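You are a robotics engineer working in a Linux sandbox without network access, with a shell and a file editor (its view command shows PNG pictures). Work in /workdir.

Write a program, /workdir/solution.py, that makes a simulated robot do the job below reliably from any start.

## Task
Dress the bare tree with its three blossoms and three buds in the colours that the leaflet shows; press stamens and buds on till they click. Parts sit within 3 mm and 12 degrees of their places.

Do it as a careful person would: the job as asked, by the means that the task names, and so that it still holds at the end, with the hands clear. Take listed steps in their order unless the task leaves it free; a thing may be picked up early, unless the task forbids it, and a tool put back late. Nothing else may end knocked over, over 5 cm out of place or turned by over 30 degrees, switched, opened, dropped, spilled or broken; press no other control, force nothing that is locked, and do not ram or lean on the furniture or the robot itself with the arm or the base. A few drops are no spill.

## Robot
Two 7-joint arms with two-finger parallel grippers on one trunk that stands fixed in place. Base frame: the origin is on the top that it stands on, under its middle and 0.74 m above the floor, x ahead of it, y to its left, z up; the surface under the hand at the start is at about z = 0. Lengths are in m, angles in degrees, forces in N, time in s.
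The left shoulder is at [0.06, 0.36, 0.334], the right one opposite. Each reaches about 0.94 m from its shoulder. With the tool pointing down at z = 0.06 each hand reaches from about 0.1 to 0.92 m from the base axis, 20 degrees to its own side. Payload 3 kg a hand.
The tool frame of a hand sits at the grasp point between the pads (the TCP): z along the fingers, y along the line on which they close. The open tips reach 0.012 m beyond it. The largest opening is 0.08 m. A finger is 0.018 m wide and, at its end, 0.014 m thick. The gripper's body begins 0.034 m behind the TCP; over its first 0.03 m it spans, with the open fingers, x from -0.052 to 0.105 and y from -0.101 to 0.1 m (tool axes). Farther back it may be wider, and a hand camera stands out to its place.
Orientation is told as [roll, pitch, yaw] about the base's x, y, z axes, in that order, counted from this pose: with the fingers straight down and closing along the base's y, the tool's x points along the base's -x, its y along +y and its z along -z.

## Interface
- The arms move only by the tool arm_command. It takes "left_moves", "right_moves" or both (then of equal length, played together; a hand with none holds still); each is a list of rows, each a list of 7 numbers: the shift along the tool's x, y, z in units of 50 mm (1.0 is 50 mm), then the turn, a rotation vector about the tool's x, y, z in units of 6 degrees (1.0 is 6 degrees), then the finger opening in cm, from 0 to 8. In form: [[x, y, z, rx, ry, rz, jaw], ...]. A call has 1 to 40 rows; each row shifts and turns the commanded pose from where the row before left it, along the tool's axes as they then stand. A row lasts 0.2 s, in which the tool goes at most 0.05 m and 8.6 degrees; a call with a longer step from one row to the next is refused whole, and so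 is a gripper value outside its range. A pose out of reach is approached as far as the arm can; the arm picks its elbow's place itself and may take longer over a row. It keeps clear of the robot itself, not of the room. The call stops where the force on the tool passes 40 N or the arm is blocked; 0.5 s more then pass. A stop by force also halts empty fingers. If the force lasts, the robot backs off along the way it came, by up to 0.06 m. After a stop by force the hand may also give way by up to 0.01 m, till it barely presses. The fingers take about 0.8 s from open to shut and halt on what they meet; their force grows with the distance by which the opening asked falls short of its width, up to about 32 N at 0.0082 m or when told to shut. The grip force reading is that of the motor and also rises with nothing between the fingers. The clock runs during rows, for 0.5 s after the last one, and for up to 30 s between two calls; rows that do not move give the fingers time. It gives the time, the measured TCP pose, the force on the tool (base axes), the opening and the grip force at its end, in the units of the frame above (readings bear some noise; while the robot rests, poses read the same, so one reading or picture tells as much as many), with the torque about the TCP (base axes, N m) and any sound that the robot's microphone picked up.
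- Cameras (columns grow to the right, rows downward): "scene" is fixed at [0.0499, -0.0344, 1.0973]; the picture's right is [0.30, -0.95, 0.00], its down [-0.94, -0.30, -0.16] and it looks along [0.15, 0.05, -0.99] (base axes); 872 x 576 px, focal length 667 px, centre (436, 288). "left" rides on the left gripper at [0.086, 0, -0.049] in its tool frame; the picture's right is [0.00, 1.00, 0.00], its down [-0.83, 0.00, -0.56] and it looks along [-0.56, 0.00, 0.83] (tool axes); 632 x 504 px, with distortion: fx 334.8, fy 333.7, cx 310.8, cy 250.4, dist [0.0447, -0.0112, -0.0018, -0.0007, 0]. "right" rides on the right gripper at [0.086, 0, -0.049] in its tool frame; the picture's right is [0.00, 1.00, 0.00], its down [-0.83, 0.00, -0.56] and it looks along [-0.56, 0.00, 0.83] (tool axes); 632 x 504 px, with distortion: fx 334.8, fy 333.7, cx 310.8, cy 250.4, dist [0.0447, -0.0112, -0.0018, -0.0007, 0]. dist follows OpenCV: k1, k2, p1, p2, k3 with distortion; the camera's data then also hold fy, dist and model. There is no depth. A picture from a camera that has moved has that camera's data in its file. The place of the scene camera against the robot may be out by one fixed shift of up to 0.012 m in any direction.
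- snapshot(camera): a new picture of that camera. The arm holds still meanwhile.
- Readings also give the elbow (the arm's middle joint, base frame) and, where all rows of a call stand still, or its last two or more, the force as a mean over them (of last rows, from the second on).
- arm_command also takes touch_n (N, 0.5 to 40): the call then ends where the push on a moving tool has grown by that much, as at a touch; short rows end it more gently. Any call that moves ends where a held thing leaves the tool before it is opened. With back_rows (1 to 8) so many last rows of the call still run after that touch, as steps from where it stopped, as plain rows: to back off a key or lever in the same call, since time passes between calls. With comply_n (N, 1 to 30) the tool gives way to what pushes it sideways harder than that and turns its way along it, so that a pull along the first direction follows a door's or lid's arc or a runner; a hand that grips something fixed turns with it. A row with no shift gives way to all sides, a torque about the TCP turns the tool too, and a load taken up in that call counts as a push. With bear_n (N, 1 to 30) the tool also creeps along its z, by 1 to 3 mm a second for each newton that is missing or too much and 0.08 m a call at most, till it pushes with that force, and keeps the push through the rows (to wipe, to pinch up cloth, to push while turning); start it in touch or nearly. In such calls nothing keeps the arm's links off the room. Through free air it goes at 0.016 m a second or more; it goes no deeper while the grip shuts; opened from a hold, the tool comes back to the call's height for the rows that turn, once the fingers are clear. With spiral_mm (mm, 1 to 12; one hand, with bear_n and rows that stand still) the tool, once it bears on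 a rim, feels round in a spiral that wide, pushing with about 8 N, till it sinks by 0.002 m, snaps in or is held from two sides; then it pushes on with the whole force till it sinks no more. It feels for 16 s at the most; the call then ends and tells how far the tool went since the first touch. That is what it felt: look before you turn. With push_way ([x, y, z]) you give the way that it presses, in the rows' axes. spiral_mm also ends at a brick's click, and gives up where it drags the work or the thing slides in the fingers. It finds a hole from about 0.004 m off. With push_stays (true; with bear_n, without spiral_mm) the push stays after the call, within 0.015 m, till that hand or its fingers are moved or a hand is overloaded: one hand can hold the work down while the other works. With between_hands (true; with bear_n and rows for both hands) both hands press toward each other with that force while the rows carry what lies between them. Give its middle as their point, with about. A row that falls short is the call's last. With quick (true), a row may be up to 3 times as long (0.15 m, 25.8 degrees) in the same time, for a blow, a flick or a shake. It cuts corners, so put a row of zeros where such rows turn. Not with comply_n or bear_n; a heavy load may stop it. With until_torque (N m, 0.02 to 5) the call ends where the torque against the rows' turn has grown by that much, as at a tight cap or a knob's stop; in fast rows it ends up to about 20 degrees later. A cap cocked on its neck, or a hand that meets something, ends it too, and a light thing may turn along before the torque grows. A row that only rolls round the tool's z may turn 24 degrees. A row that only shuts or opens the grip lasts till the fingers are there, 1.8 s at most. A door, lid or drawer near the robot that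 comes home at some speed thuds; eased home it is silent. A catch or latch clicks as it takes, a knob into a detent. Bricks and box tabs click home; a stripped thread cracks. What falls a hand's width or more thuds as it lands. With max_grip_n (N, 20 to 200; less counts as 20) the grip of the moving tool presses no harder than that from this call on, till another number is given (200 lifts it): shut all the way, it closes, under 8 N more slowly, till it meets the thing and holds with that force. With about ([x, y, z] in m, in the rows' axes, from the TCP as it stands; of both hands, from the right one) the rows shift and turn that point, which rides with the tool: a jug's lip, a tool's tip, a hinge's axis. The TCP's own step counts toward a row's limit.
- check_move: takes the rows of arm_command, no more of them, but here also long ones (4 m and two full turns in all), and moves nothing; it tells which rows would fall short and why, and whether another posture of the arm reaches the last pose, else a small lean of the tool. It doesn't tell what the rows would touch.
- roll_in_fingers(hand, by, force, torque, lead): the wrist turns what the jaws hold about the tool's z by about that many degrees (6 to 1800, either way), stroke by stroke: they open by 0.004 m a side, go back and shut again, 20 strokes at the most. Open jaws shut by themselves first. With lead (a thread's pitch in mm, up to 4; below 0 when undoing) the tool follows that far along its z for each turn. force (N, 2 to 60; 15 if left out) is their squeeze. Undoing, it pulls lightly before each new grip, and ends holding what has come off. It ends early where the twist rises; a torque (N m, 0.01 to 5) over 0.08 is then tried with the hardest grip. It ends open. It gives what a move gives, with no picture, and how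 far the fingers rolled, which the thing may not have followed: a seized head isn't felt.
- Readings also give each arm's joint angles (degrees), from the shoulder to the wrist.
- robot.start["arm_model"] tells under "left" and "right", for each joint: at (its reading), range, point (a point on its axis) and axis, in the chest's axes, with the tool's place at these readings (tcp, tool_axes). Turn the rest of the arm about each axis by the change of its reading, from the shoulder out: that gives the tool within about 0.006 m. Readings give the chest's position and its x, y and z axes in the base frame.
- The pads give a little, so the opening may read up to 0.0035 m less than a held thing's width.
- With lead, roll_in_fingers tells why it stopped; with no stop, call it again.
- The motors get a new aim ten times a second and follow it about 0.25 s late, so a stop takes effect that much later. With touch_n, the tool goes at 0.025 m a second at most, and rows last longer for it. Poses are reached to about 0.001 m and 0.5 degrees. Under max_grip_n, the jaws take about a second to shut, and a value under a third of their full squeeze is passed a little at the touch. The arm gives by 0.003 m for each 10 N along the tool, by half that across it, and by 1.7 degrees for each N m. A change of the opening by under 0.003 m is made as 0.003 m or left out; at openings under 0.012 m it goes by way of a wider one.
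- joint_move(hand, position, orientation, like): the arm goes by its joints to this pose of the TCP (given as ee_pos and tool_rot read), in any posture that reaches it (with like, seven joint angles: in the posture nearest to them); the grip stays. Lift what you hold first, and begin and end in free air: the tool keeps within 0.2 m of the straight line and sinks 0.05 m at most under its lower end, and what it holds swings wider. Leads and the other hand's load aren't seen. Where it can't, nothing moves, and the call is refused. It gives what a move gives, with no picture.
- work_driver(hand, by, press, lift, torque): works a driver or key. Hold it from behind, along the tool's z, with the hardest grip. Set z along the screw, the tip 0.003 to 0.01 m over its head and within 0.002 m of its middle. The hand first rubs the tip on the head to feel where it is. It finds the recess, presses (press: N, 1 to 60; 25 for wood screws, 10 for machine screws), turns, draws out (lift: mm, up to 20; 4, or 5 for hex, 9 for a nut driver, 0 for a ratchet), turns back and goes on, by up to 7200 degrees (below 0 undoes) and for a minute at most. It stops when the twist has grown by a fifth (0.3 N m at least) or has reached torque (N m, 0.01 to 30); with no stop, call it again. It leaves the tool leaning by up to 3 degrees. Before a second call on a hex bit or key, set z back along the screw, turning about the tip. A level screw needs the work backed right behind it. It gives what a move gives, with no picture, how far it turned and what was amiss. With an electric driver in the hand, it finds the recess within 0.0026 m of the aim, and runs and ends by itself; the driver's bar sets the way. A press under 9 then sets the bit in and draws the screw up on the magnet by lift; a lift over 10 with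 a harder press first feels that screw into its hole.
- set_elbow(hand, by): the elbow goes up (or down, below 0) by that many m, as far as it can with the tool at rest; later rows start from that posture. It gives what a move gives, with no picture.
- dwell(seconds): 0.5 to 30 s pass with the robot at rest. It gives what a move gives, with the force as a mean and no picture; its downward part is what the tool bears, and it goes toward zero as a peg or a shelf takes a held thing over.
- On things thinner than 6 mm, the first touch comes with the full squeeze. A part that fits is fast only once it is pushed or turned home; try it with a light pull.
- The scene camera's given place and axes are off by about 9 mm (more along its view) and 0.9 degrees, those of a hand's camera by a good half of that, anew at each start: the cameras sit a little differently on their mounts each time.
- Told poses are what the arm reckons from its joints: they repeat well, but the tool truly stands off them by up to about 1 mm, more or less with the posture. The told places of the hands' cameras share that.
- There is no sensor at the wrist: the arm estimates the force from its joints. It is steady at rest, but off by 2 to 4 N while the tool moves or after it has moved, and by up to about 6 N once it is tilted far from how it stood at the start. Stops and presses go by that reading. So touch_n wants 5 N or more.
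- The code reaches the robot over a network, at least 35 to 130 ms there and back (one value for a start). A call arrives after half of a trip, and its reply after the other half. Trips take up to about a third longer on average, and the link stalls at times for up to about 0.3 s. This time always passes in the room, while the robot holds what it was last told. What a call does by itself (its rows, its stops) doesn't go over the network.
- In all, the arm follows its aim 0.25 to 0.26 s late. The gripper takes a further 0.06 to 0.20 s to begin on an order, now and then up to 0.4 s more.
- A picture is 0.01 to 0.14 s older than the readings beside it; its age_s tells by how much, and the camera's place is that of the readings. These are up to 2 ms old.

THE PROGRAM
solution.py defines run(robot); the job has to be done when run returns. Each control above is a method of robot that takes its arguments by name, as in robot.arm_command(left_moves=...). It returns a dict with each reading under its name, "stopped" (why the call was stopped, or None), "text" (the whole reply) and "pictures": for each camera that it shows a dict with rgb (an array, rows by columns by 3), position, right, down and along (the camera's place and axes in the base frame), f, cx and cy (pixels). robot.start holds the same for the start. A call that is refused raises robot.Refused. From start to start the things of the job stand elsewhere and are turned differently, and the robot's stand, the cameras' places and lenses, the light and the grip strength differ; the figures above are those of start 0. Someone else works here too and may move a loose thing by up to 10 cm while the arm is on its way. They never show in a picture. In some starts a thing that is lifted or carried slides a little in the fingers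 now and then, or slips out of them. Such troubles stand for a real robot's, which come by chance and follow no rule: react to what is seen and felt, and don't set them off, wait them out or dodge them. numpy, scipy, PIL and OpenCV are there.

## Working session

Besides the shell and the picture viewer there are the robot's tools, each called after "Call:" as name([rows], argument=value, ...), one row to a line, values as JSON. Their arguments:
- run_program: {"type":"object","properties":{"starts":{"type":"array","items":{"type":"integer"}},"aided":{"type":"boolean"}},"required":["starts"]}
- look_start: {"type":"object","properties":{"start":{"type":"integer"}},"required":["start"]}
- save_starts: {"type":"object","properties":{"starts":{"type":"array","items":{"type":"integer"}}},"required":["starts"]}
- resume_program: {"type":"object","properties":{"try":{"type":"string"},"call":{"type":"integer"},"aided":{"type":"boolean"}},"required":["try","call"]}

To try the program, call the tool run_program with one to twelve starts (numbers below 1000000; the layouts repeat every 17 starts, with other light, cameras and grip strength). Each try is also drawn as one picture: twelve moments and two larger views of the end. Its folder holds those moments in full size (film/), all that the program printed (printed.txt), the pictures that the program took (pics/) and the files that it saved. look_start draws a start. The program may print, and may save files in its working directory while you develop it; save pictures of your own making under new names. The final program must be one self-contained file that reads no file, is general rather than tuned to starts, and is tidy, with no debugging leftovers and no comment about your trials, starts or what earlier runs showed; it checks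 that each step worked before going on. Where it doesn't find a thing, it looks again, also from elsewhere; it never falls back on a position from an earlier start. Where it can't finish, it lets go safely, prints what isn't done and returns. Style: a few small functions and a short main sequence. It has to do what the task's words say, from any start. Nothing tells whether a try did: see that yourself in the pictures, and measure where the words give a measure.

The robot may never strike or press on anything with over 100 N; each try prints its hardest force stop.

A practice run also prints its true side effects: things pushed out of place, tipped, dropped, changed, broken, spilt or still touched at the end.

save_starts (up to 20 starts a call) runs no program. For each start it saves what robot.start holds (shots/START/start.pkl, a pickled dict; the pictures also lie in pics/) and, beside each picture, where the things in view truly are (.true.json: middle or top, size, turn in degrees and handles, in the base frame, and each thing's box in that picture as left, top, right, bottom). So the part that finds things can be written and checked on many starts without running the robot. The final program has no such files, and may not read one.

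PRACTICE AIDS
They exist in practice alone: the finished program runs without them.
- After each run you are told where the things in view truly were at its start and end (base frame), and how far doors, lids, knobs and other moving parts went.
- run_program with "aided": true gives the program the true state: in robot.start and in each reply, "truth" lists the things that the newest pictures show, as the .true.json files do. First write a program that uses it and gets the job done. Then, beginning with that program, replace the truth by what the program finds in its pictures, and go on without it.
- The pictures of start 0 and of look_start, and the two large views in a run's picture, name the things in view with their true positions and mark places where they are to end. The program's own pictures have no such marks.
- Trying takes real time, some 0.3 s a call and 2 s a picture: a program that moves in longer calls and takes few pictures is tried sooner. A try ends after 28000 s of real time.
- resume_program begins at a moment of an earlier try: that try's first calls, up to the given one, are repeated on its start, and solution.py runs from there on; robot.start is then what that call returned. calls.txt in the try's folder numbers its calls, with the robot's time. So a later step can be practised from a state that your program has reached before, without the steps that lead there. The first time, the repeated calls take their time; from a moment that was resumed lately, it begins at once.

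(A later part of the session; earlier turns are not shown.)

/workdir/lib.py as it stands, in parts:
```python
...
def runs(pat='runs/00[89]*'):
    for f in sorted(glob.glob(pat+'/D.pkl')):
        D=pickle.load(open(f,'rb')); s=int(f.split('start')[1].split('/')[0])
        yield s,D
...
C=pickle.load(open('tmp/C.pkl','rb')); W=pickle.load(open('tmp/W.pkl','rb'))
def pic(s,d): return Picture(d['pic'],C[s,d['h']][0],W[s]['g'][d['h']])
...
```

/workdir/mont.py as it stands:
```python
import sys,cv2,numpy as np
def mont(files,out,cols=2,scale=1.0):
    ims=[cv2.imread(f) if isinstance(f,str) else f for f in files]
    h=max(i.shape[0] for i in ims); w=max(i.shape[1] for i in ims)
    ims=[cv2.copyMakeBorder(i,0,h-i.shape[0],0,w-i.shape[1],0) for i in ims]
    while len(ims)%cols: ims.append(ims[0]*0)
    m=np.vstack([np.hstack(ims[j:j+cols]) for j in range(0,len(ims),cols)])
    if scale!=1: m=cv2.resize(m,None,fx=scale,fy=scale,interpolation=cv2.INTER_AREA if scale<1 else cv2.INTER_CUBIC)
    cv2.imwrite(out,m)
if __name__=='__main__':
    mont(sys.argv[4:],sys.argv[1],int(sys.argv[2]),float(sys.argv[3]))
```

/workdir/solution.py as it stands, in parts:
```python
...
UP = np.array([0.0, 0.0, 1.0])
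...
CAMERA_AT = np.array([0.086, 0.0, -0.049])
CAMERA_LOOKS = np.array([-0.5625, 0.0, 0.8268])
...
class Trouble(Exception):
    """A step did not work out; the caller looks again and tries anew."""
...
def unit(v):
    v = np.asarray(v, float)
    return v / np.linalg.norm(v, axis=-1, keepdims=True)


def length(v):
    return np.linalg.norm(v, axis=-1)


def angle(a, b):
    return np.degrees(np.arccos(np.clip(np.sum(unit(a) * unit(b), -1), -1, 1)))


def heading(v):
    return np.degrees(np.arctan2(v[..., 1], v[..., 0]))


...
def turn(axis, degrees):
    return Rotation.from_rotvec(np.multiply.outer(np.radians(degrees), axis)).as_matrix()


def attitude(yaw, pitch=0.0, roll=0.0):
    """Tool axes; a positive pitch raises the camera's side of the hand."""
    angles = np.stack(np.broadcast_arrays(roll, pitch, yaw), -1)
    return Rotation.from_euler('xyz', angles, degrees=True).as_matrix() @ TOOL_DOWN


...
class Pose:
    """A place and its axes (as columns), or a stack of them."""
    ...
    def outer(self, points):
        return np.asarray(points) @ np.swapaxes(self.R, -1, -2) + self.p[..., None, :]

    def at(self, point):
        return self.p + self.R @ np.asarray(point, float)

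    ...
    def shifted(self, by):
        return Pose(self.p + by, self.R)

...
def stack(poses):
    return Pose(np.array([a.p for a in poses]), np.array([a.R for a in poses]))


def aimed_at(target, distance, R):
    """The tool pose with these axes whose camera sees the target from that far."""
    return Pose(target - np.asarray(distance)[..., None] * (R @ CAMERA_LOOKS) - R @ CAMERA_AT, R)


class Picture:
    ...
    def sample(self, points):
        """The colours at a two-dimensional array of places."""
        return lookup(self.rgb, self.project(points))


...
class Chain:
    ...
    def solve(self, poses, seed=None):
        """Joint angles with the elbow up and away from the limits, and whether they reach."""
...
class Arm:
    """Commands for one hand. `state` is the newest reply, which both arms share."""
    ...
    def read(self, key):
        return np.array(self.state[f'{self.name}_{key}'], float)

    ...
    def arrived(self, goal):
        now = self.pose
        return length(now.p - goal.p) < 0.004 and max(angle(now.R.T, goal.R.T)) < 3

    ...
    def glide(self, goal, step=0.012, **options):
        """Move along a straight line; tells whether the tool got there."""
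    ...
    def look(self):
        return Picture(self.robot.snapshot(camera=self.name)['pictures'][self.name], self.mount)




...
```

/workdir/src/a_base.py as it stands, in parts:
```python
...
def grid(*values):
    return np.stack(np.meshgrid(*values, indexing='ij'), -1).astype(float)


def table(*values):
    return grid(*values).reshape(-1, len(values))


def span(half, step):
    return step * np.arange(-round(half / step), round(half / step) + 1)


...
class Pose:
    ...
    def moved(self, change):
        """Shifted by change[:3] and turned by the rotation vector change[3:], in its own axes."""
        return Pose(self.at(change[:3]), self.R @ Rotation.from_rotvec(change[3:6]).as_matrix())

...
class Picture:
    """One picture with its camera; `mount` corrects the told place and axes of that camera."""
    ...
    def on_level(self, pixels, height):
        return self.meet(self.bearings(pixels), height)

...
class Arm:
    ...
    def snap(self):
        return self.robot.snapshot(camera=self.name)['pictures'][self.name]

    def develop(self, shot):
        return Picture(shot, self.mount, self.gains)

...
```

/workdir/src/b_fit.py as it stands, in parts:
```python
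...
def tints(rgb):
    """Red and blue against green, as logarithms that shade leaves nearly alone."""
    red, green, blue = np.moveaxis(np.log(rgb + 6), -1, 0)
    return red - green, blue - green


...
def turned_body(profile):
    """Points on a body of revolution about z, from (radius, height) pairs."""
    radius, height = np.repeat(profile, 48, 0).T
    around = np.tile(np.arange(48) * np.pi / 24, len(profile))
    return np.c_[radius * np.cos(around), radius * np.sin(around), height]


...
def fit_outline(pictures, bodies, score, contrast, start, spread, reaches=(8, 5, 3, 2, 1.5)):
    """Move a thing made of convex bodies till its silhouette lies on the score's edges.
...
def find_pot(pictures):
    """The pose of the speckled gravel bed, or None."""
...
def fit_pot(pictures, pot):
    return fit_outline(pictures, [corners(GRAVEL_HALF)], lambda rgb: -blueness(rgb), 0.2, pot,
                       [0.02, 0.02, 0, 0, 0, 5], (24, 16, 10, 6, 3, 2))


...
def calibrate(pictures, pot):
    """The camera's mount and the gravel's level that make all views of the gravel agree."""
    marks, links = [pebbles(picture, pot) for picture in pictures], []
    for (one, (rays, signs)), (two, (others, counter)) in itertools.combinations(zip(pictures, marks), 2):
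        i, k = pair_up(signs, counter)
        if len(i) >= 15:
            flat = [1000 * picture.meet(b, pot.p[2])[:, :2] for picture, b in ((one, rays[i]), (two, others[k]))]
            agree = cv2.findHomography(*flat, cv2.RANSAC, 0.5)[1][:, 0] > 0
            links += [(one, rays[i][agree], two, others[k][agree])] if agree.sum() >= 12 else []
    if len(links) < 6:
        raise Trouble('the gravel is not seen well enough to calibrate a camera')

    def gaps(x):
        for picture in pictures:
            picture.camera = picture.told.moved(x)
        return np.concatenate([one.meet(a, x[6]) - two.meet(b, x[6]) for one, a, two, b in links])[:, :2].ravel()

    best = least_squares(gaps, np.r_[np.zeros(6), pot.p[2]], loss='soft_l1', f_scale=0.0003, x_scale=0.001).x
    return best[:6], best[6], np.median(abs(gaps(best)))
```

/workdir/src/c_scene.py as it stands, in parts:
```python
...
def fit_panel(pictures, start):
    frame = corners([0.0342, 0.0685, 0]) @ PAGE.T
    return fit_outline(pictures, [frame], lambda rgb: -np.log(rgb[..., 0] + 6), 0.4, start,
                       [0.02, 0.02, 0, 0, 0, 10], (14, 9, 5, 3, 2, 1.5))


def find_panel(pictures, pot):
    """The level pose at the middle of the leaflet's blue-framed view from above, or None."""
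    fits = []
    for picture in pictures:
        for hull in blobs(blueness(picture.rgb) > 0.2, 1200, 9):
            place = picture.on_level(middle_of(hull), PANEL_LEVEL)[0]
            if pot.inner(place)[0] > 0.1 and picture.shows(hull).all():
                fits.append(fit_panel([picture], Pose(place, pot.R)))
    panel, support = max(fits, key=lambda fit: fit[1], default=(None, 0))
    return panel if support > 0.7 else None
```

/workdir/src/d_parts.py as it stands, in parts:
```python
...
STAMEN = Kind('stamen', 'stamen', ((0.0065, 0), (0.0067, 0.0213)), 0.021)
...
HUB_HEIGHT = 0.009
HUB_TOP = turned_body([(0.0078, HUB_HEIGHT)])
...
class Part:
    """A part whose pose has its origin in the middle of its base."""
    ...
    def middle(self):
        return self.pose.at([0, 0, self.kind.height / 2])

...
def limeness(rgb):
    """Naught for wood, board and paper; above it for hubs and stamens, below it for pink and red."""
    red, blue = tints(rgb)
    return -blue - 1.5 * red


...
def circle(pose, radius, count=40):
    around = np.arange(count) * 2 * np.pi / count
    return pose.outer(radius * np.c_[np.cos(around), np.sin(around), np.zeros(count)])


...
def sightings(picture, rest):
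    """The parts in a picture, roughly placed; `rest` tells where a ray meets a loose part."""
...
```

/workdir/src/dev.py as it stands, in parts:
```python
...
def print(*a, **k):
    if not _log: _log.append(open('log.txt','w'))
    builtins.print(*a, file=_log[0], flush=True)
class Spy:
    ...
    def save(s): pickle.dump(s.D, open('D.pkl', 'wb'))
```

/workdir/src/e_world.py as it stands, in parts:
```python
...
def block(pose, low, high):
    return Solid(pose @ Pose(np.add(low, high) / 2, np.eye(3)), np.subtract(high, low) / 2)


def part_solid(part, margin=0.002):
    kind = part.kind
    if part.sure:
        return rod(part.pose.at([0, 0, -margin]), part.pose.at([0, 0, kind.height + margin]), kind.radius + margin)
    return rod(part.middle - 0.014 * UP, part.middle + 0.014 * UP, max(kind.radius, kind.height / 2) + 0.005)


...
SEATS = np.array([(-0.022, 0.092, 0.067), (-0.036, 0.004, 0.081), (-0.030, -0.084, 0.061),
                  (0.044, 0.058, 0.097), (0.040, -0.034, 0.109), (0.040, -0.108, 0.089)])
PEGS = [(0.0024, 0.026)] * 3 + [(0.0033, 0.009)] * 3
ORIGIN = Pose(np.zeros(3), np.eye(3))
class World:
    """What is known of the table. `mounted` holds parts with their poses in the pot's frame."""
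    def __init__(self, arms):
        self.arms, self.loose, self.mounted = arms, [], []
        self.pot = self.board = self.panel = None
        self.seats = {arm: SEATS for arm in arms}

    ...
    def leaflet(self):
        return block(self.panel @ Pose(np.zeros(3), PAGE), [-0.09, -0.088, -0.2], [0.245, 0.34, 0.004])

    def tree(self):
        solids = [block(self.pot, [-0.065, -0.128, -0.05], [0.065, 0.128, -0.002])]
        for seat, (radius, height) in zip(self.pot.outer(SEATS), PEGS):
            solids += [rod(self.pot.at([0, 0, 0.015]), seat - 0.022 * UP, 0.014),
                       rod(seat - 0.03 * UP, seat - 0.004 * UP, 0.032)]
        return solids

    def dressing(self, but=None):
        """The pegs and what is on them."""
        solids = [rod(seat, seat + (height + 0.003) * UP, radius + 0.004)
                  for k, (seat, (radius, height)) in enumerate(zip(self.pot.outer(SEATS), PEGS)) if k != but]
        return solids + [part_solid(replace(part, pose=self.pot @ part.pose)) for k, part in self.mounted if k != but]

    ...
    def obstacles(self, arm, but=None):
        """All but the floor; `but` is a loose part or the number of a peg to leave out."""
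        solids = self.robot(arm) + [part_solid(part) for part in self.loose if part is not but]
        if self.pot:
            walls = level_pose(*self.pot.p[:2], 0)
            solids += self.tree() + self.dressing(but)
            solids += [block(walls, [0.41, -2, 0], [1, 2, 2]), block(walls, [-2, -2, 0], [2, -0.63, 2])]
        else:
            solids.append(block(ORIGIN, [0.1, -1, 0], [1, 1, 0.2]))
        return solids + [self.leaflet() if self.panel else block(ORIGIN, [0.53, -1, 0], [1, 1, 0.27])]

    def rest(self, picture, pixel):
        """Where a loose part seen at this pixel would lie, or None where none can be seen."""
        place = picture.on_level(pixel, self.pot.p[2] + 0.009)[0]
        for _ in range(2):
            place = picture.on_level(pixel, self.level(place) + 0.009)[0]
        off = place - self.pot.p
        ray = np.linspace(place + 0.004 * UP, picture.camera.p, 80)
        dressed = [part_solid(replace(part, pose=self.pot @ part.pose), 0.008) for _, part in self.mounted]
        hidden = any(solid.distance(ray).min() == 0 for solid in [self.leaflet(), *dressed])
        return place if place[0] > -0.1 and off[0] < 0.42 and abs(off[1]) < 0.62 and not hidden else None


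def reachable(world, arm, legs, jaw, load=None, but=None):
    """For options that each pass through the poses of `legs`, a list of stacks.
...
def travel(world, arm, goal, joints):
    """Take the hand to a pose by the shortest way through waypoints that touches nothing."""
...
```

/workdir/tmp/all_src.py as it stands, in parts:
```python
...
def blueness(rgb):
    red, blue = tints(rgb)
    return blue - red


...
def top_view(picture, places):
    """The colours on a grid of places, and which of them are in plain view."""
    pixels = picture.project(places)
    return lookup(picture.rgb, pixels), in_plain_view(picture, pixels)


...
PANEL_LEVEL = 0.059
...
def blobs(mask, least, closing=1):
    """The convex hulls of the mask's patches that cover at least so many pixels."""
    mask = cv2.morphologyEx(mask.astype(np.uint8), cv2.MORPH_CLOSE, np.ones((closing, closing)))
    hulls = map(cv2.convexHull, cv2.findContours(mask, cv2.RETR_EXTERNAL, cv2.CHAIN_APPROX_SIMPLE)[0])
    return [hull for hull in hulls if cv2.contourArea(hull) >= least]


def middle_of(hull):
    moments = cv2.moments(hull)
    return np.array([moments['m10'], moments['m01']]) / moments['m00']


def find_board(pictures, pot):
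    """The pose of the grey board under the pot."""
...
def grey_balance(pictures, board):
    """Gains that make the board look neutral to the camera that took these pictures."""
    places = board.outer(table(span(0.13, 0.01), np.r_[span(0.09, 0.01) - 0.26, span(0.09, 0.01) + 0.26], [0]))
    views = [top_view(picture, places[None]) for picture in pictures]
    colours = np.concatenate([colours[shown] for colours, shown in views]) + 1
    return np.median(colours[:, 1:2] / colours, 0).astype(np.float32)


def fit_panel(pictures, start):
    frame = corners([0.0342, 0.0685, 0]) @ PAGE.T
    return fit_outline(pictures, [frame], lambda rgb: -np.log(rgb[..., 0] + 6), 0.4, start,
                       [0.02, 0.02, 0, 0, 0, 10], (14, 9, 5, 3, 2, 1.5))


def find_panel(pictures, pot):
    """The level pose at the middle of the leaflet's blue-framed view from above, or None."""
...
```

View /workdir/tmp/m.png

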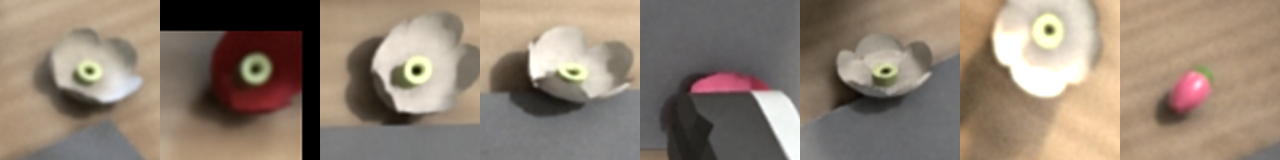

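```bash
cd /workdir && cat >> src/d_parts.py <<'E'

def hubness(rgb):
    return np.clip(limeness(rgb), 0, 0.25) + 0.5 * np.log(rgb[..., 1] + 30)


def yellowness(rgb):
    return (rgb[..., 0] - rgb[..., 2]) / (rgb[..., 0] + 25)


def budness(rgb):
    return np.clip(abs(limeness(rgb)), 0, 1)


LOOKS = {'ring': (hubness, 0.08), 'stamen': (yellowness, 0.1), 'bud': (budness, 0.25)}


def fit_part(pictures, kind, pivot, starts, spread, **options):
    """The best fit from some first guesses at the part's pose; `spread` counts in the pivot's frame."""
    body = HUB_TOP if kind.family == 'ring' else kind.body
    fits = []
    for start in starts:
        inner = pivot.inverse @ start
        pose, support = fit_outline(pictures, [inner.outer(body)], *LOOKS[kind.family], pivot, spread, **options)
        fits.append((pose @ inner, support))
    return max(fits, key=lambda fit: fit[1])


def beads(pictures, pose):
    """How orange the rim of a stamen is at the end that the pose takes for its top."""
    rim = circle(pose @ Pose(0.021 * UP, np.eye(3)), 0.0058)
    return sum(np.sort(tints(picture.sample(rim[None])[0])[0])[-14:].mean() for picture in pictures)


def crossing(pictures, places):
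    """The point nearest to the rays from the cameras through these places, and its distance from them."""
    eyes = np.array([picture.camera.p for picture in pictures])
    rays = unit(np.array(places) - eyes)
    across = np.eye(3) - rays[:, :, None] * rays[:, None]
    point = np.linalg.solve(across.sum(0), np.einsum('kij,kj->i', across, eyes))
    return point, length(np.einsum('kij,kj->ki', across, point - eyes)).max()


def measure(pictures, seen):
    """The exact pose of a part from its sightings in some pictures, or None if they do not agree."""
    kind, ring = seen[0].kind, seen[0].kind.family == 'ring'
    mark = HUB_HEIGHT if ring else kind.height / 2
    point, miss = crossing(pictures, [part.pose.at(mark * UP) for part in seen])
    leans = [(0, 0)] + [(lean, way) for lean in ((40,) if ring else (90,)) for way in range(0, 360, 60 if ring else 30)]
    frames = [turn(UP, way) @ turn([0, 1, 0], lean) for lean, way in leans + ([] if ring else [(180, 0)])]
    starts = [Pose(point - mark * R[:, 2], R) for R in frames]
    pose, support = fit_part(pictures, kind, Pose(point, np.eye(3)), starts, [0.005] * 3 + [30] * 3)
    if kind is STAMEN:
        ends = [pose, pose @ Pose(kind.height * UP, turn([1, 0, 0], 180))]
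        pose = max(ends, key=lambda end: beads(pictures, end))
    print('measure', kind.name, round(miss*1000,1), round(support,2))
    if miss > 0.006 or support < 0.4:
        return None
    return Part(kind, seen[0].colour, pose, True)

E
cat > src/f_look.py <<'E'
# ---------------------------------------------------------------- looking

SURVEY = (((0.40, 0.34), 0, 34), ((0.22, 0.46), 25, 50), ((0.36, 0.10), 0, 34), ((0.13, 0.17), -25, 56))
GRAVEL_VIEWS = (((0, 0), -65, 0), ((0, 0), 0, 0), ((0, 0), 65, 0), ((0.04, -0.07), 0, 25), ((0.04, 0.07), 0, 25),
                ((-0.02, 0), 0, -18))


def visit(world, arm, pose):
    """Go to a pose if it is free and in reach; tells whether the hand is there."""
    room, joints = reachable(world, arm, [stack([pose])], arm.jaw, arm.load)
    if room[0] > 0:
        travel(world, arm, pose, joints[0])
    return room[0] > 0


def parking(arm):
    return Pose(np.array([0.42, 0.4 * arm.side, 0.45]), attitude(0))


def park(world, arm):
    if not arm.arrived(parking(arm)):
        travel(world, arm, parking(arm), arm.chain.solve(stack([parking(arm)]))[0][0])


def make_way(world, arm):
    """Park the other arm, so that this one has the table to itself."""
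    for other in world.arms:
        if other is not arm:
            park(world, other)


def survey(world, shift=(0, 0)):
    """Pictures of the whole table from high above, each with the arm that took it."""
    shots = []
    for arm in world.arms:
        make_way(world, arm)
        for (x, y), yaw, pitch in SURVEY:
            target = np.array([x + shift[0], y * arm.side + shift[1], 0])
            if visit(world, arm, aimed_at(target, 0.41, attitude(yaw * arm.side, pitch))):
                shots.append((arm, arm.snap()))
    return shots


def developed(shots, only=None):
    return [arm.develop(shot) for arm, shot in shots if only in (None, arm)]


def find_furniture(world):
    """Find pot, board and leaflet, looking from elsewhere if need be; gives the pictures taken."""
    shots = []
    for shift in ((0, 0), (0.07, -0.08), (0.12, 0.08)):
        shots += survey(world, shift)
        pot = find_pot(developed(shots))
        if pot:
            board = find_board(developed(shots), pot)
            for arm in world.arms:
                arm.gains = arm.gains * grey_balance(developed(shots, arm), board)
            panel = find_panel(developed(shots), pot)
            if panel:
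                world.pot, world.board, world.panel = pot, board, panel
                return shots
    raise Trouble('the tree or the leaflet is not to be seen')


def peg_bodies(peg):
    radius, height = PEGS[peg]
    return [turned_body([(radius, 0.002), (radius, height - 0.001), (radius - 0.0008, height)]),
            turned_body([(0.0039, -0.011), (0.0082, 0)])]


def study_tree(world, arm):
    """Calibrate this arm's camera on the gravel, and measure the pot and the pegs with it."""
    make_way(world, arm)
    facing, pictures = heading(world.pot.p - arm.chain.shoulder) / 2, []
    for (x, y), yaw, pitch in GRAVEL_VIEWS:
        if visit(world, arm, Pose(world.pot.p + [x, y, 0.175], attitude(yaw + facing * (pitch <= 0), pitch))):
            pictures.append(arm.look())
    arm.mount, level = calibrate(pictures, world.pot)
    world.pot, support = fit_pot(pictures, Pose(np.r_[world.pot.p[:2], level], world.pot.R))
    fits = [fit_outline(pictures, peg_bodies(peg), greenness, 0.15, world.pot.moved(np.r_[seat, 0, 0, 0]),
                        [0.003] * 3 + [0] * 3, (5, 3, 2, 1.5)) for peg, seat in enumerate(SEATS)]
    print('tree', arm.name, arm.mount, world.pot.p, heading(world.pot.R[:,0]), support, [round(s,2) for _, s in fits])
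    if support < 0.3 or min(support for _, support in fits) < 0.15:
        raise Trouble('the pegs are not where the pot says')
    return pictures, np.array([pose.p for pose, _ in fits])


def viewpoints(world, arm, target):
    """Free poses from which this hand's camera sees the target, with their joints and how poor they are."""
    yaw, pitch, distance = table(range(0, 360, 30), (5, 20, 35, 50, 65), (0.17, 0.23, 0.32)).T
    tools = aimed_at(target, distance, attitude(yaw, pitch))
    room, joints = reachable(world, arm, [tools], 0.08)
    sight = np.linspace(target + 0.015 * UP, tools.at(CAMERA_AT), 24, axis=1)
    free = gaps(world.tree() + world.dressing() + world.robot(arm) + [world.leaflet()], sight, 0.0)
    good = (room > 0.012) & (free > 0.002)
    return tools[good], joints[good], (1000 * distance + 5000 * (0.03 - free) + abs(pitch - 35))[good]


def look_twice(world, arm, target):
    """Two pictures of a place from different sides."""
    tools, joints, poor = viewpoints(world, arm, target)
    rays = tools.R @ CAMERA_LOOKS
    apart = angle(rays[:, None], rays)
    cost = (poor + 0.5 * length(joints - arm.joints))[:, None] + poor + 0.5 * length(joints[:, None] - joints)
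    cost = cost + 10 * np.maximum(40 - apart, 0) + world.chance.uniform(0, 30, cost.shape)
    if not (apart > 20).any():
        raise Trouble(f'the {arm.name} hand cannot look there')
    pictures = []
    for k in np.unravel_index(np.argmin(np.where(apart > 20, cost, np.inf)), cost.shape):
        travel(world, arm, tools[k], joints[k])
        pictures.append(arm.look())
    return pictures

E
sed -i 's/return best\[:6\], best\[6\], np.median(abs(gaps(best)))/gaps(best)\n    return best[:6], best[6]/' src/b_fit.py
sed -i 's/        self.seats = {arm: SEATS for arm in arms}/        self.seats = {arm: SEATS for arm in arms}\n        self.chance = np.random.default_rng(0)/' src/e_world.py
cat > exp4.py <<'E'
def run(robot):
    robot=Spy(robot); state=dict(robot.start)
    world=World([Arm(robot,n,state) for n in('left','right')])
    try:
        for a in world.arms: a.glide(a.aim.shifted(UP*(0.40-a.aim.p[2])),0.04)
        robot.tag='survey'; shots=find_furniture(world)
        robot.tag='cal'
        for a in world.arms[::-1]: study_tree(world,a)
        world.board=find_board(developed(shots),world.pot); world.panel=find_panel(developed(shots),world.pot)
        for p in developed(shots):
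            for s in sightings(p,world.rest):
                if all(length(s.middle-o.middle)>0.025 or s.kind.family!=o.kind.family for o in world.loose): world.loose.append(s)
        for i,part in enumerate(sorted(world.loose,key=lambda p:-p.middle[1])):
            a=world.arms[int(part.middle[1]<0)]; make_way(world,a); robot.tag=f'part{i}'
            try: P=look_twice(world,a,part.middle)
            except Trouble as e: print('TROUBLE',part,part.middle,e); continue
            seen=[min([s for s in sightings(p,world.rest) if s.kind.family==part.kind.family],key=lambda s:length(s.middle-part.middle),default=None) for p in P]
            m=measure(P,seen) if all(seen) else None
            print('PART',part,part.middle,m,m and (m.middle,m.tilt))
    finally:
        robot.save(); pickle.dump(dict(m={a.name:(a.mount,a.gains) for a in world.arms},**{k:(getattr(world,k).p,getattr(world,k).R) for k in('pot','board','panel')}),open('cal.pkl','wb'))
E
cat > mk.sh <<'E'
#!/bin/bash
cat src/[a-z]_*.py src/dev.py $1 > solution.py && python -c "import ast;ast.parse(open('solution.py').read())" && wc -l solution.py
E
bash mk.sh exp4.py
```

```text
1076 solution.py
```

Call:
run_program(starts=[21], aided=true)

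```text
start 21: the program crashed; ended at 40 s after 33 calls; force stops 1, the hardest at 142 N; side effects: none; picture: runs/010_start21/film.png
truly, at the start (base frame, m): large petal ring middle [0.477, 0.269, 0.018], turned -166.0 degrees; small petal ring middle [0.19, 0.207, 0.011], turned 49.0 degrees; large petal ring middle [0.471, 0.156, 0.018], turned 113.0 degrees; small petal ring middle [0.346, 0.459, 0.012], turned -46.0 degrees; large petal ring middle [0.192, 0.304, 0.015], turned 147.0 degrees; small petal ring middle [0.28, 0.262, 0.017], turned -38.0 degrees; stamen middle [0.297, -0.292, 0.016], turned -118.0 degrees; flower bud middle [0.52, -0.053, 0.01], turned 0.0 degrees; stamen middle [0.187, -0.147, 0.007], turned 112.0 degrees; flower bud middle [0.21, -0.308, 0.019], turned 110.0 degrees; stamen middle [0.224, 0.011, 0.016], turned -130.0 degrees; flower bud middle [0.172, -0.204, 0.011], turned -7.0 degrees; blossom tree leaflet middle [0.63, 0.07, 0.133], turned -90.0 degrees; bare tree middle [0.322, 0.07, 0.087], turned -90.0 degrees; grey project board middle [0.35, 0.07, 0.005], turned -90.0 degrees
truly, at the end (base frame, m): large petal ring middle [0.477, 0.269, 0.018], turned -166.0 degrees; small petal ring middle [0.19, 0.207, 0.011], turned 49.0 degrees; large petal ring middle [0.471, 0.156, 0.018], turned 113.0 degrees; small petal ring middle [0.346, 0.459, 0.012], turned -46.0 degrees; large petal ring middle [0.192, 0.304, 0.015], turned 147.0 degrees; small petal ring middle [0.28, 0.262, 0.017], turned -38.0 degrees; stamen middle [0.297, -0.292, 0.016], turned -118.0 degrees; flower bud middle [0.52, -0.053, 0.01], turned 0.0 degrees; stamen middle [0.187, -0.147, 0.007], turned 112.0 degrees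; flower bud middle [0.21, -0.308, 0.019], turned 110.0 degrees; stamen middle [0.224, 0.011, 0.016], turned -130.0 degrees; flower bud middle [0.172, -0.204, 0.011], turned -7.0 degrees
Traceback (most recent call last):
  File "solution.py", line 1061, in run
    robot.tag='survey'; shots=find_furniture(world)
                              ~~~~~~~~~~~~~~^^^^^^^
  File "solution.py", line 962, in find_furniture
    shots += survey(world, shift)
             ~~~~~~^^^^^^^^^^^^^^
  File "solution.py", line 949, in survey
    if visit(world, arm, aimed_at(target, 0.41, attitude(yaw * arm.side, pitch))):
       ~~~~~^^^^^^^^^^^^^^^^^^^^^^^^^^^^^^^^^^^^^^^^^^^^^^^^^^^^^^^^^^^^^^^^^^^^^
  File "solution.py", line 922, in visit
    travel(world, arm, pose, joints[0])
    ~~~~~~^^^^^^^^^^^^^^^^^^^^^^^^^^^^^
  File "solution.py", line 907, in travel
    raise Trouble(f'the {arm.name} arm stopped on its way')
<run_path>.Trouble: the right arm stopped on its way

During handling of the above exception, another exception occurred:

Traceback (most recent call last):
  File "solution.py", line 1076, in run
    robot.save(); pickle.dump(dict(m={a.name:(a.mount,a.gains) for a in world.arms},**{k:(getattr(world,k).p,getattr(world,k).R) for k in('pot','board','panel')}),open('cal.pkl','wb'))
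                                                                                          ^^^^^^^^^^^^^^^^^^
AttributeError: 'NoneType' object has no attribute 'p'
```

```bash
cd /workdir && cut -c1-260 runs/010_start21/log.txt; ls runs/010_start21/film; grep -n "^" runs/009_start157/log.txt | sed -n 1,18p | cut -c1-220
```

```text
   [1] t=1.2 arm_c left [0.4738, 0.3323, 0.4005] [0.0, 0.0, 0.0] F[-1.4, -0.2, -2.8] w=0.08   
   [2] t=2.4 arm_c right [0.4833, -0.1893, 0.4006] [0.0, -0.1, 0.0] F[0.3, 0.5, -0.8] w=0.08   
   [3] t=4.0 joint right [0.4197, -0.4005, 0.4503] [0.1, -0.1, 0.0] F[0.6, 0.2, -1.2] w=0.08 err 0.7 dq 0.5 J [-6, -36, 0, 135, 0, 80, -6]  
   [4] t=5.3 joint left [0.4426, 0.3404, 0.3218] [-0.1, 33.8, 0.0] F[-2.3, -0.2, 2.7] w=0.08 err 0.7 dq 0.6 J [2, -6, 0, 125, 1, 95, 2]  
   [6] t=7.3 joint left [0.337, 0.5148, 0.2973] [-0.2, 50.0, 25.0] F[-0.6, -0.1, 0.1] w=0.08 err 0.2 dq 1.9 J [-26, -4, -2, 130, -2, 104, -2]  
   [8] t=10.1 joint left [0.4022, 0.0998, 0.3213] [-0.1, 34.0, -0.1] F[-3.0, -0.3, 0.5] w=0.08 err 0.2 dq 25.9 J [4, -2, 26, 120, 16, 92, 25]  
   [10] t=12.1 joint left [0.2747, 0.1026, 0.2818] [0.0, 55.9, -24.8] F[-0.9, 1.6, 0.0] w=0.08 err 0.3 dq 3.1 J [38, 2, 3, 127, 14, 105, 13]  
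   [12] t=14.6 joint left [0.4194, 0.4005, 0.4504] [0.1, 0.0, -0.1] F[-3.1, 0.2, -0.2] w=0.08 err 0.9 dq 0.3 J [-6, -36, 0, 135, 0, 81, -6]  
   [13] t=16.3 joint right [0.443, -0.3397, 0.3209] [-0.3, 33.8, -0.1] F[0.1, -0.4, 0.4] w=0.08 err 0.9 dq 1.6 J [1, -6, 2, 125, 1, 95, 2]  
   [15] t=18.1 joint right [0.3366, -0.5148, 0.2976] [0.3, 49.9, -25.0] F[-1.1, 0.6, 0.1] w=0.08 err 0.7 dq 1.2 J [-27, -4, -1, 130, -2, 104, -2]  
   [17] t=20.9 joint right [0.4019, -0.1, 0.3208] [0.1, 34.0, 0.1] F[-0.4, 0.0, -0.7] w=0.08 err 0.6 dq 26.5 J [3, -2, 26, 120, 16, 91, 25]  
   [19] t=22.9 joint right [0.274, -0.1028, 0.2826] [-0.1, 55.7, 24.9] F[-1.1, -0.3, -0.6] w=0.08 err 0.8 dq 3.8 J [37, 2, 4, 127, 14, 105, 13]  
   [21] t=26.1 joint right [0.4196, -0.4003, 0.4502] [0.1, 0.1, -0.1] F[0.0, -0.2, -0.9] w=0.08 err 0.5 dq 0.4 J [-6, -36, 0, 135, 0, 81, -6]  
   [22] t=28.2 joint left [0.5126, 0.2595, 0.3207] [0.2, 34.0, 0.2] F[-2.4, -0.1, 0.4] w=0.08 err 0.8 dq 3.3 J [7, 8, 4, 109, 5, 97, 9]  
   [24] t=30.1 joint left [0.4066, 0.435, 0.2971] [0.0, 50.0, 24.9] F[-1.1, -2.4, 0.6] w=0.08 err 0.6 dq 9.4 J [-7, 2, -9, 123, 7, 105, 7]  
   [26] t=32.2 joint left [0.4723, 0.0194, 0.3212] [0.2, 33.9, 0.2] F[-1.8, 0.7, 0.5] w=0.08 err 0.6 dq 1.5 J [30, 16, 3, 98, 17, 95, 30]  
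   [28] t=33.6 joint left [0.3445, 0.022, 0.2823] [0.1, 55.9, -24.9] F[-2.5, -0.4, 0.8] w=0.08 err 0.6 dq 1.2 J [40, 19, 2, 104, 15, 111, 16]  
   [30] t=36.3 joint left [0.4197, 0.4003, 0.4502] [0.0, -0.1, -0.2] F[-2.3, 0.9, -2.8] w=0.08 err 0.5 dq 0.4 J [-6, -36, 0, 135, 0, 80, -6]  
   [31] t=38.4 joint right [0.5121, -0.4196, 0.3214] [0.1, 34.1, 0.3] F[-0.3, -1.4, 1.8] w=0.08 err 0.4 dq 0.4 J [-6, 6, 0, 110, -3, 98, -6]  
   [33] t=39.9 joint right [0.4589, -0.5307, 0.3053] [-0.1, 43.5, -14.6] F[-0.1, 3.5, 1.7] w=0.08 err 82.7 dq 11.7 J [-19, 10, -2, 109, -4, 104, -6] stopped (right hand): the force on the tool passed its limit at 142 N (the readings are fr 
00_0s.png
01_5s.png
02_5s.png
03_12s.png
04_18s.png
05_18s.png
06_26s.png
07_26s.png
08_32s.png
09_38s.png
10_38s.png
11_40s.png
1:   [1] t=1.0 arm_c left [0.5703, 0.2978, 0.4001] [0.0, -0.1, 0.0] F[-1.0, -0.1, -1.0] w=0.0801   
2:   [2] t=2.4 arm_c right [0.5415, -0.1512, 0.4008] [0.0, 0.0, 0.0] F[0.1, -0.4, -1.6] w=0.0801   
3:   [3] t=3.9 joint left [0.4201, 0.4002, 0.4198] [-0.1, -0.1, 0.1] F[0.4, 0.1, -1.1] w=0.0801 err 0.3 dq 0.3 J [-6, -36, 0, 140, 0, 76, -6]  
4:[ True] True
5:   [4] t=5.7 joint right [0.4198, -0.4001, 0.4202] [-0.1, 0.1, 0.0] F[0.6, 0.1, -0.5] w=0.0801 err 0.3 dq 0.4 J [-6, -36, 0, 140, 0, 76, -6]  
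6:[ True] True
7:   [5] t=7.7 joint left [0.4422, 0.3398, 0.3112] [0.2, 33.9, 0.3] F[-0.1, 0.7, -0.3] w=0.0801 err 0.2 dq 1.5 J [1, -5, 2, 126, 1, 93, 2]  
8:[ True] True
9:   [7] t=10.2 joint left [0.3348, 0.5127, 0.2872] [0.1, 50.0, 25.0] F[0.3, -0.1, 1.2] w=0.0801 err 0.9 dq 4.0 J [-24, -4, -4, 131, -2, 103, -2]  
10:[ True] True
11:   [9] t=13.5 joint left [0.4031, 0.1003, 0.3115] [0.0, 34.0, 0.2] F[-0.6, -0.3, -1.0] w=0.0801 err 0.9 dq 23.9 J [6, -1, 24, 121, 16, 90, 25]  
12:[ True] True
13:   [11] t=15.5 joint left [0.2869, 0.0972, 0.2851] [0.1, 58.2, -25.1] F[0.2, -1.0, 0.7] w=0.0801 err 0.6 dq 0.2 J [40, 5, 0, 123, 14, 108, 13]  
14:[ True] True
15:   [13] t=18.5 joint left [0.42, 0.3994, 0.4203] [0.1, 0.0, -0.2] F[-0.9, 0.0, 0.3] w=0.0801 err 0.7 dq 0.5 J [-6, -36, 0, 140, 0, 76, -6]  
16:[ True] True
17:   [14] t=20.3 joint right [0.4423, -0.3398, 0.3114] [0.3, 33.9, 0.2] F[0.2, -0.8, -2.4] w=0.0801 err 0.2 dq 1.5 J [1, -5, 1, 126, 2, 93, 2]  
18:[ True] True
```

View /workdir/runs/010_start21/film.png

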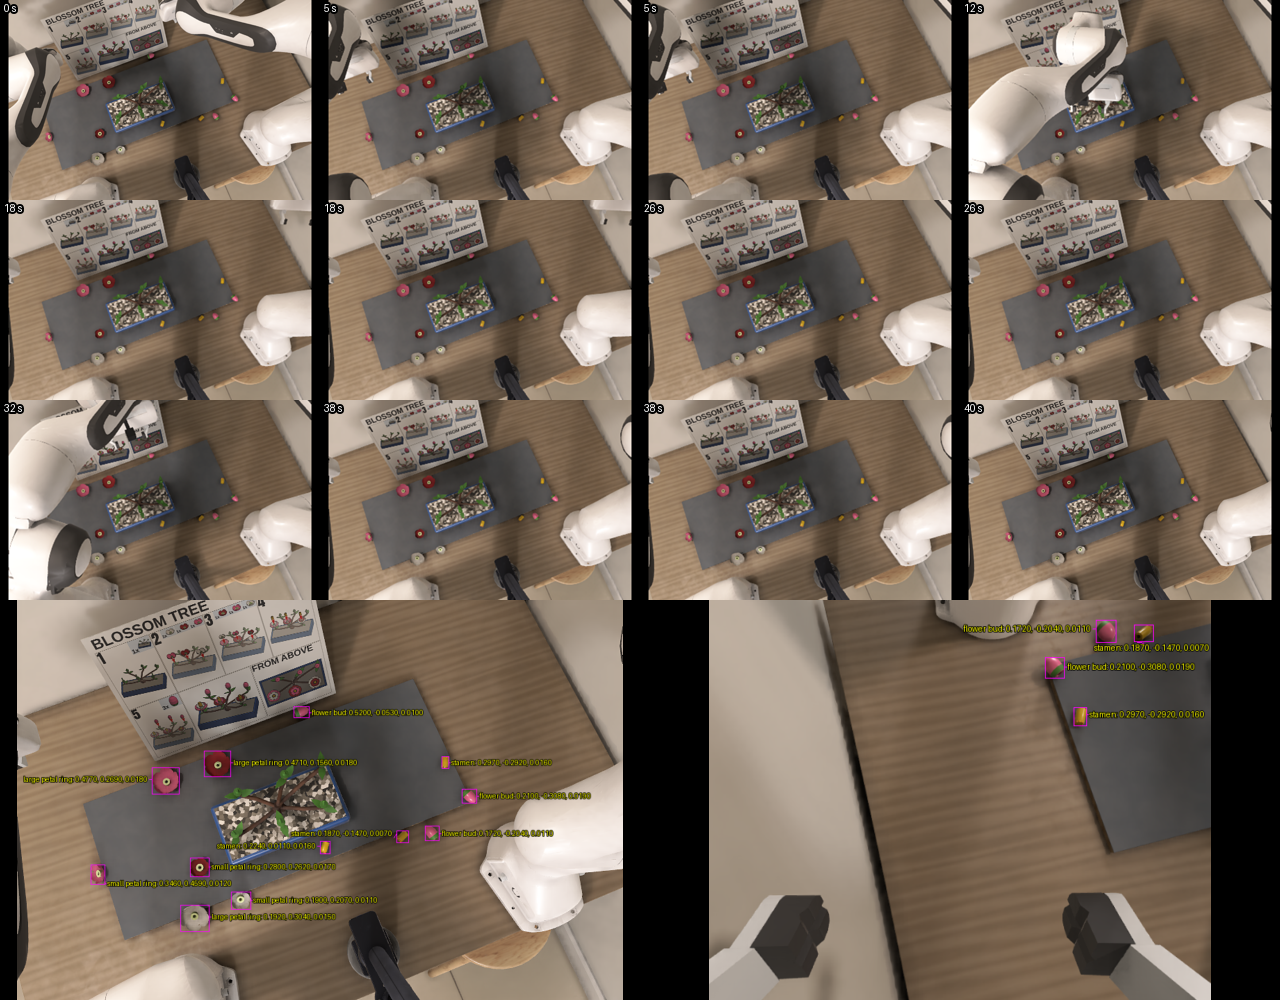

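```bash
cd /workdir && cat > t.py <<'E'
from lib import *
ims=[]
for s,D in runs():
    if s not in(17,23,175,194): continue
    pl=grid(span(0.6,0.004)+0.35,span(1.0,0.004),[0])[:,:,0]; acc=0;n=0.01
    for d in D:
        if d['tag']!='survey': continue
        c,sh=top_view(pic(s,d),pl); acc=acc+c*sh[...,None]; n=n+sh[...,None]
    im=np.clip(acc/n,0,255).astype(np.uint8)[::-1,::-1,::-1].copy()
    for y in np.arange(-0.9,0.91,0.1): u=int(250-y/0.004); cv2.line(im,(u,0),(u,300),(0,255,255) if abs(y)<0.01 else (255,200,0),1) if abs(abs(y)-0.6)<0.01 or abs(y)<0.01 else cv2.line(im,(u,140),(u,150),(255,200,0))
    cv2.putText(im,f'{s} y={C[s,"left"][1][1]:.2f}',(2,15),0,0.5,(255,255,255)); ims.append(im)
mont(ims,'tmp/m.png',2,1.3)
D=pickle.load(open('runs/010_start21/D.pkl','rb'))[:8]
P=[Picture(d['pic']) for d in D]; pot=find_pot(P); print(pot); b=find_board(P,pot)
g={h:grey_balance([p for p,d in zip(P,D) if d['h']==h],b) for h in('left','right')}
P=[Picture(d['pic'],gains=g[d['h']]) for d in D]
for p in P:
    for hull in blobs(blueness(p.rgb) > 0.2, 1200, 9):
        place=p.on_level(middle_of(hull), PANEL_LEVEL)[0]; print(P.index(p),place,fit_panel([p], Pose(place, pot.R))[1])
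mont([D[k]['pic']['rgb'][...,::-1] for k in(4,6)],'tmp/m2.png',2,0.7)
E
python t.py
```

```text
Pose(p=array([0.322, 0.062, 0.046]), R=array([[ 0.9962, -0.0872,  0.    ],
       [ 0.0872,  0.9962,  0.    ],
       [ 0.    ,  0.    ,  1.    ]]))
0 [0.3203 0.1128 0.059 ] 0.13658536585365855
1 [0.3136 0.1808 0.059 ] 0.058823529411764705
2 [ 0.5732 -0.0509  0.059 ] 0.37916666666666665
2 [0.5515 0.0852 0.059 ] 0.1
2 [0.3272 0.0824 0.059 ] 0.15348837209302327
2 [ 0.2892 -0.0252  0.059 ] 0.10138248847926268
3 [0.2856 0.0967 0.059 ] 0.1125
4 [ 0.322  -0.0532  0.059 ] 0.08387096774193549
6 [ 0.5761 -0.0578  0.059 ] 0.5375
6 [ 0.3038 -0.0098  0.059 ] 0.15137614678899083
7 [ 0.2907 -0.0312  0.059 ] 0.21266968325791855
```

View /workdir/tmp/m.png

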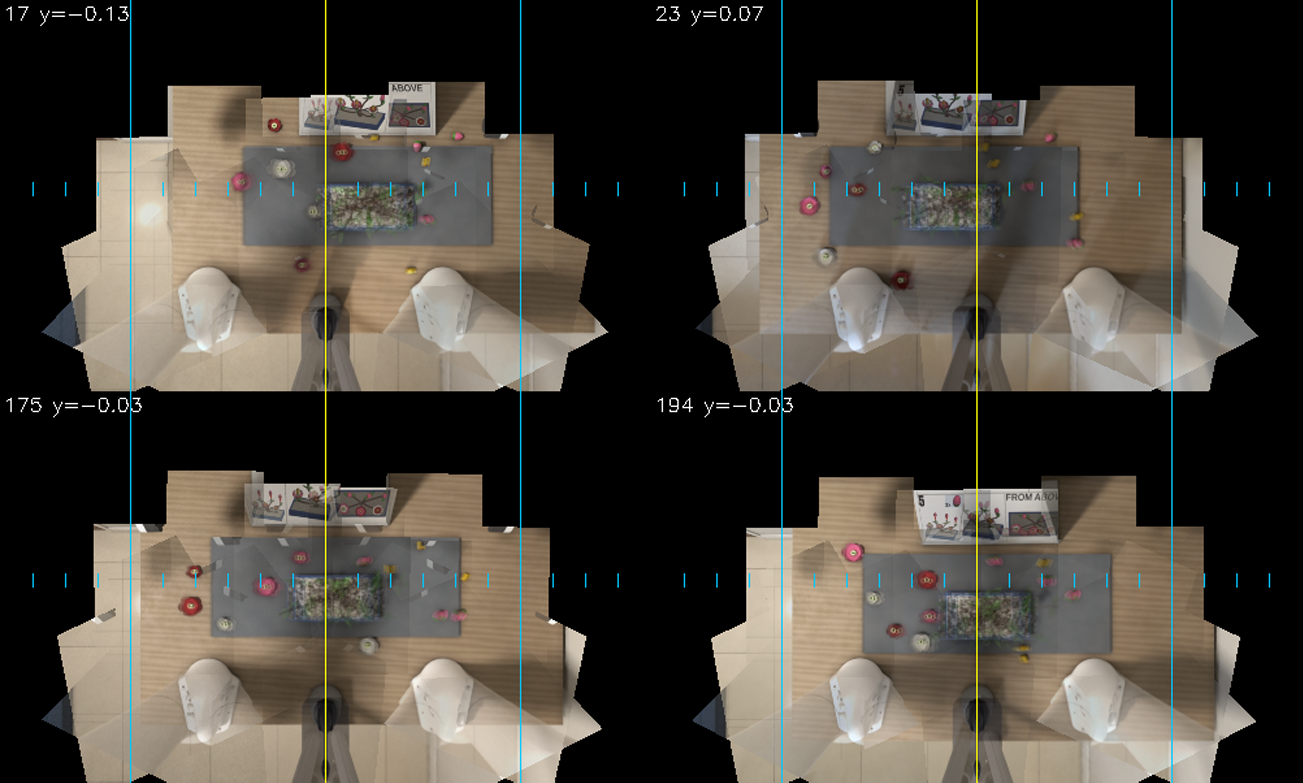

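View /workdir/tmp/m2.png

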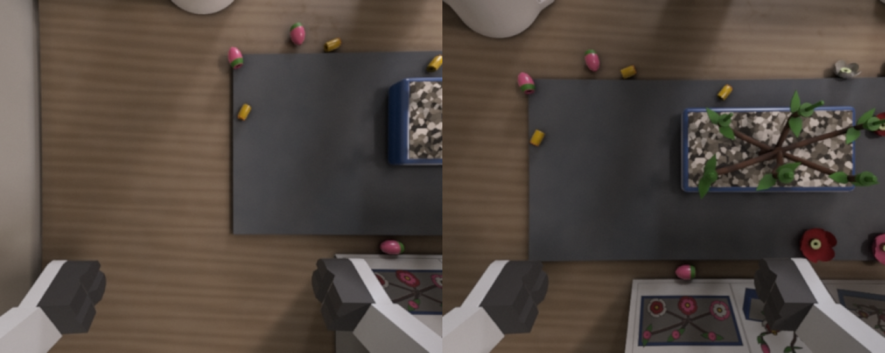

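```bash
cd /workdir && python - <<'E'
s=open('src/e_world.py').read()
old=s[s.index("        solids = self.robot(arm) + [part_solid(part) for part in self.loose"):s.index("    def rest(self")]
new='''        solids = self.robot(arm) + [part_solid(part) for part in self.loose if part is not but]
        solids += self.tree() + self.dressing(but) if self.pot else [block(ORIGIN, [0.1, -1, 0], [1, 1, 0.2])]
        solids.append(self.leaflet() if self.panel else block(ORIGIN, [0.54, -1, 0], [1, 1, 0.27]))
        back, side = self.board.p[:2] + [0.37, -0.65] if self.board else (0.68, -0.56)
        return solids + [block(ORIGIN, [back, -2, 0], [2, 2, 2]), block(ORIGIN, [-2, -2, 0], [2, side, 2])]

'''
s=s.replace(old,new)
s=s.replace("""        off = place - self.pot.p
""","""        off = place - self.board.p
""").replace("off[0] < 0.42 and abs(off[1]) < 0.62","off[0] < 0.39 and -0.68 < off[1] < 0.6")
open('src/e_world.py','w').write(s)
s=open('src/f_look.py').read()
s=s.replace("((0.22, 0.46), 25, 50)","((0.2, 0.41), 5, 50)")
old=s[s.index("def find_furniture"):s.index("def peg_bodies")]
new='''def find_tree(world):
    """Find pot and board, looking from elsewhere if need be; gives the pictures taken."""
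    shots = []
    for shift in SHIFTS:
        shots += survey(world, shift)
        world.pot = find_pot(developed(shots))
        if world.pot:
            world.board = find_board(developed(shots), world.pot)
            for arm in world.arms:
                arm.gains = grey_balance(developed(shots, arm), world.board)
            return shots
    raise Trouble('the tree is not to be seen')


'''
s=s.replace(old,new).replace("GRAVEL_VIEWS = (","SHIFTS = ((0, 0), (0.06, -0.08), (0.03, 0.08))\nGRAVEL_VIEWS = (",1)
open('src/f_look.py','w').write(s)
s=open('src/c_scene.py').read()
s=s.replace("[0.02, 0.02, 0, 0, 0, 10]","[0.02, 0.02, 0.002, 0, 0, 10]").replace("support > 0.7","support > 0.6")
open('src/c_scene.py','w').write(s)
s=open('exp4.py').read()
s=s.replace("find_furniture","find_tree").replace("for a in world.arms[::-1]: study_tree(world,a)","PP=[p for a in world.arms[::-1] for p in study_tree(world,a)[0]]").replace("find_panel(developed(shots),","find_panel(developed(shots)+PP,")
open('exp4.py','w').write(s)
E
bash mk.sh exp4.py
```

```text
1071 solution.py
```

Call:
run_program(starts=[21], aided=true)

```text
start 21: the program ran to its end; ended at 134 s after 105 calls; force stops 0; side effects: none; picture: runs/011_start21/film.png
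truly, at the start (base frame, m): large petal ring middle [0.477, 0.269, 0.018], turned -166.0 degrees; small petal ring middle [0.19, 0.207, 0.011], turned 49.0 degrees; large petal ring middle [0.471, 0.156, 0.018], turned 113.0 degrees; small petal ring middle [0.346, 0.459, 0.012], turned -46.0 degrees; large petal ring middle [0.192, 0.304, 0.015], turned 147.0 degrees; small petal ring middle [0.28, 0.262, 0.017], turned -38.0 degrees; stamen middle [0.297, -0.292, 0.016], turned -118.0 degrees; flower bud middle [0.52, -0.053, 0.01], turned 0.0 degrees; stamen middle [0.187, -0.147, 0.007], turned 112.0 degrees; flower bud middle [0.21, -0.308, 0.019], turned 110.0 degrees; stamen middle [0.224, 0.011, 0.016], turned -130.0 degrees; flower bud middle [0.172, -0.204, 0.011], turned -7.0 degrees; blossom tree leaflet middle [0.63, 0.07, 0.133], turned -90.0 degrees; bare tree middle [0.322, 0.07, 0.087], turned -90.0 degrees; grey project board middle [0.35, 0.07, 0.005], turned -90.0 degrees
truly, at the end (base frame, m): large petal ring middle [0.477, 0.269, 0.018], turned -166.0 degrees; small petal ring middle [0.19, 0.207, 0.011], turned 49.0 degrees; large petal ring middle [0.471, 0.156, 0.018], turned 113.0 degrees; small petal ring middle [0.346, 0.459, 0.012], turned -46.0 degrees; large petal ring middle [0.192, 0.304, 0.015], turned 147.0 degrees; small petal ring middle [0.28, 0.262, 0.017], turned -38.0 degrees; stamen middle [0.297, -0.292, 0.016], turned -118.0 degrees; flower bud middle [0.52, -0.053, 0.01], turned 0.0 degrees; flower bud middle [0.21, -0.308, 0.019], turned 110.0 degrees; stamen middle [0.224, 0.011, 0.016], turned -130.0 degrees; flower bud middle [0.172, -0.204, 0.011], turned -7.0 degrees; bare tree middle [0.322, 0.07,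 0.087], turned -90.0 degrees; grey project board middle [0.35, 0.07, 0.005], turned -90.0 degrees
```

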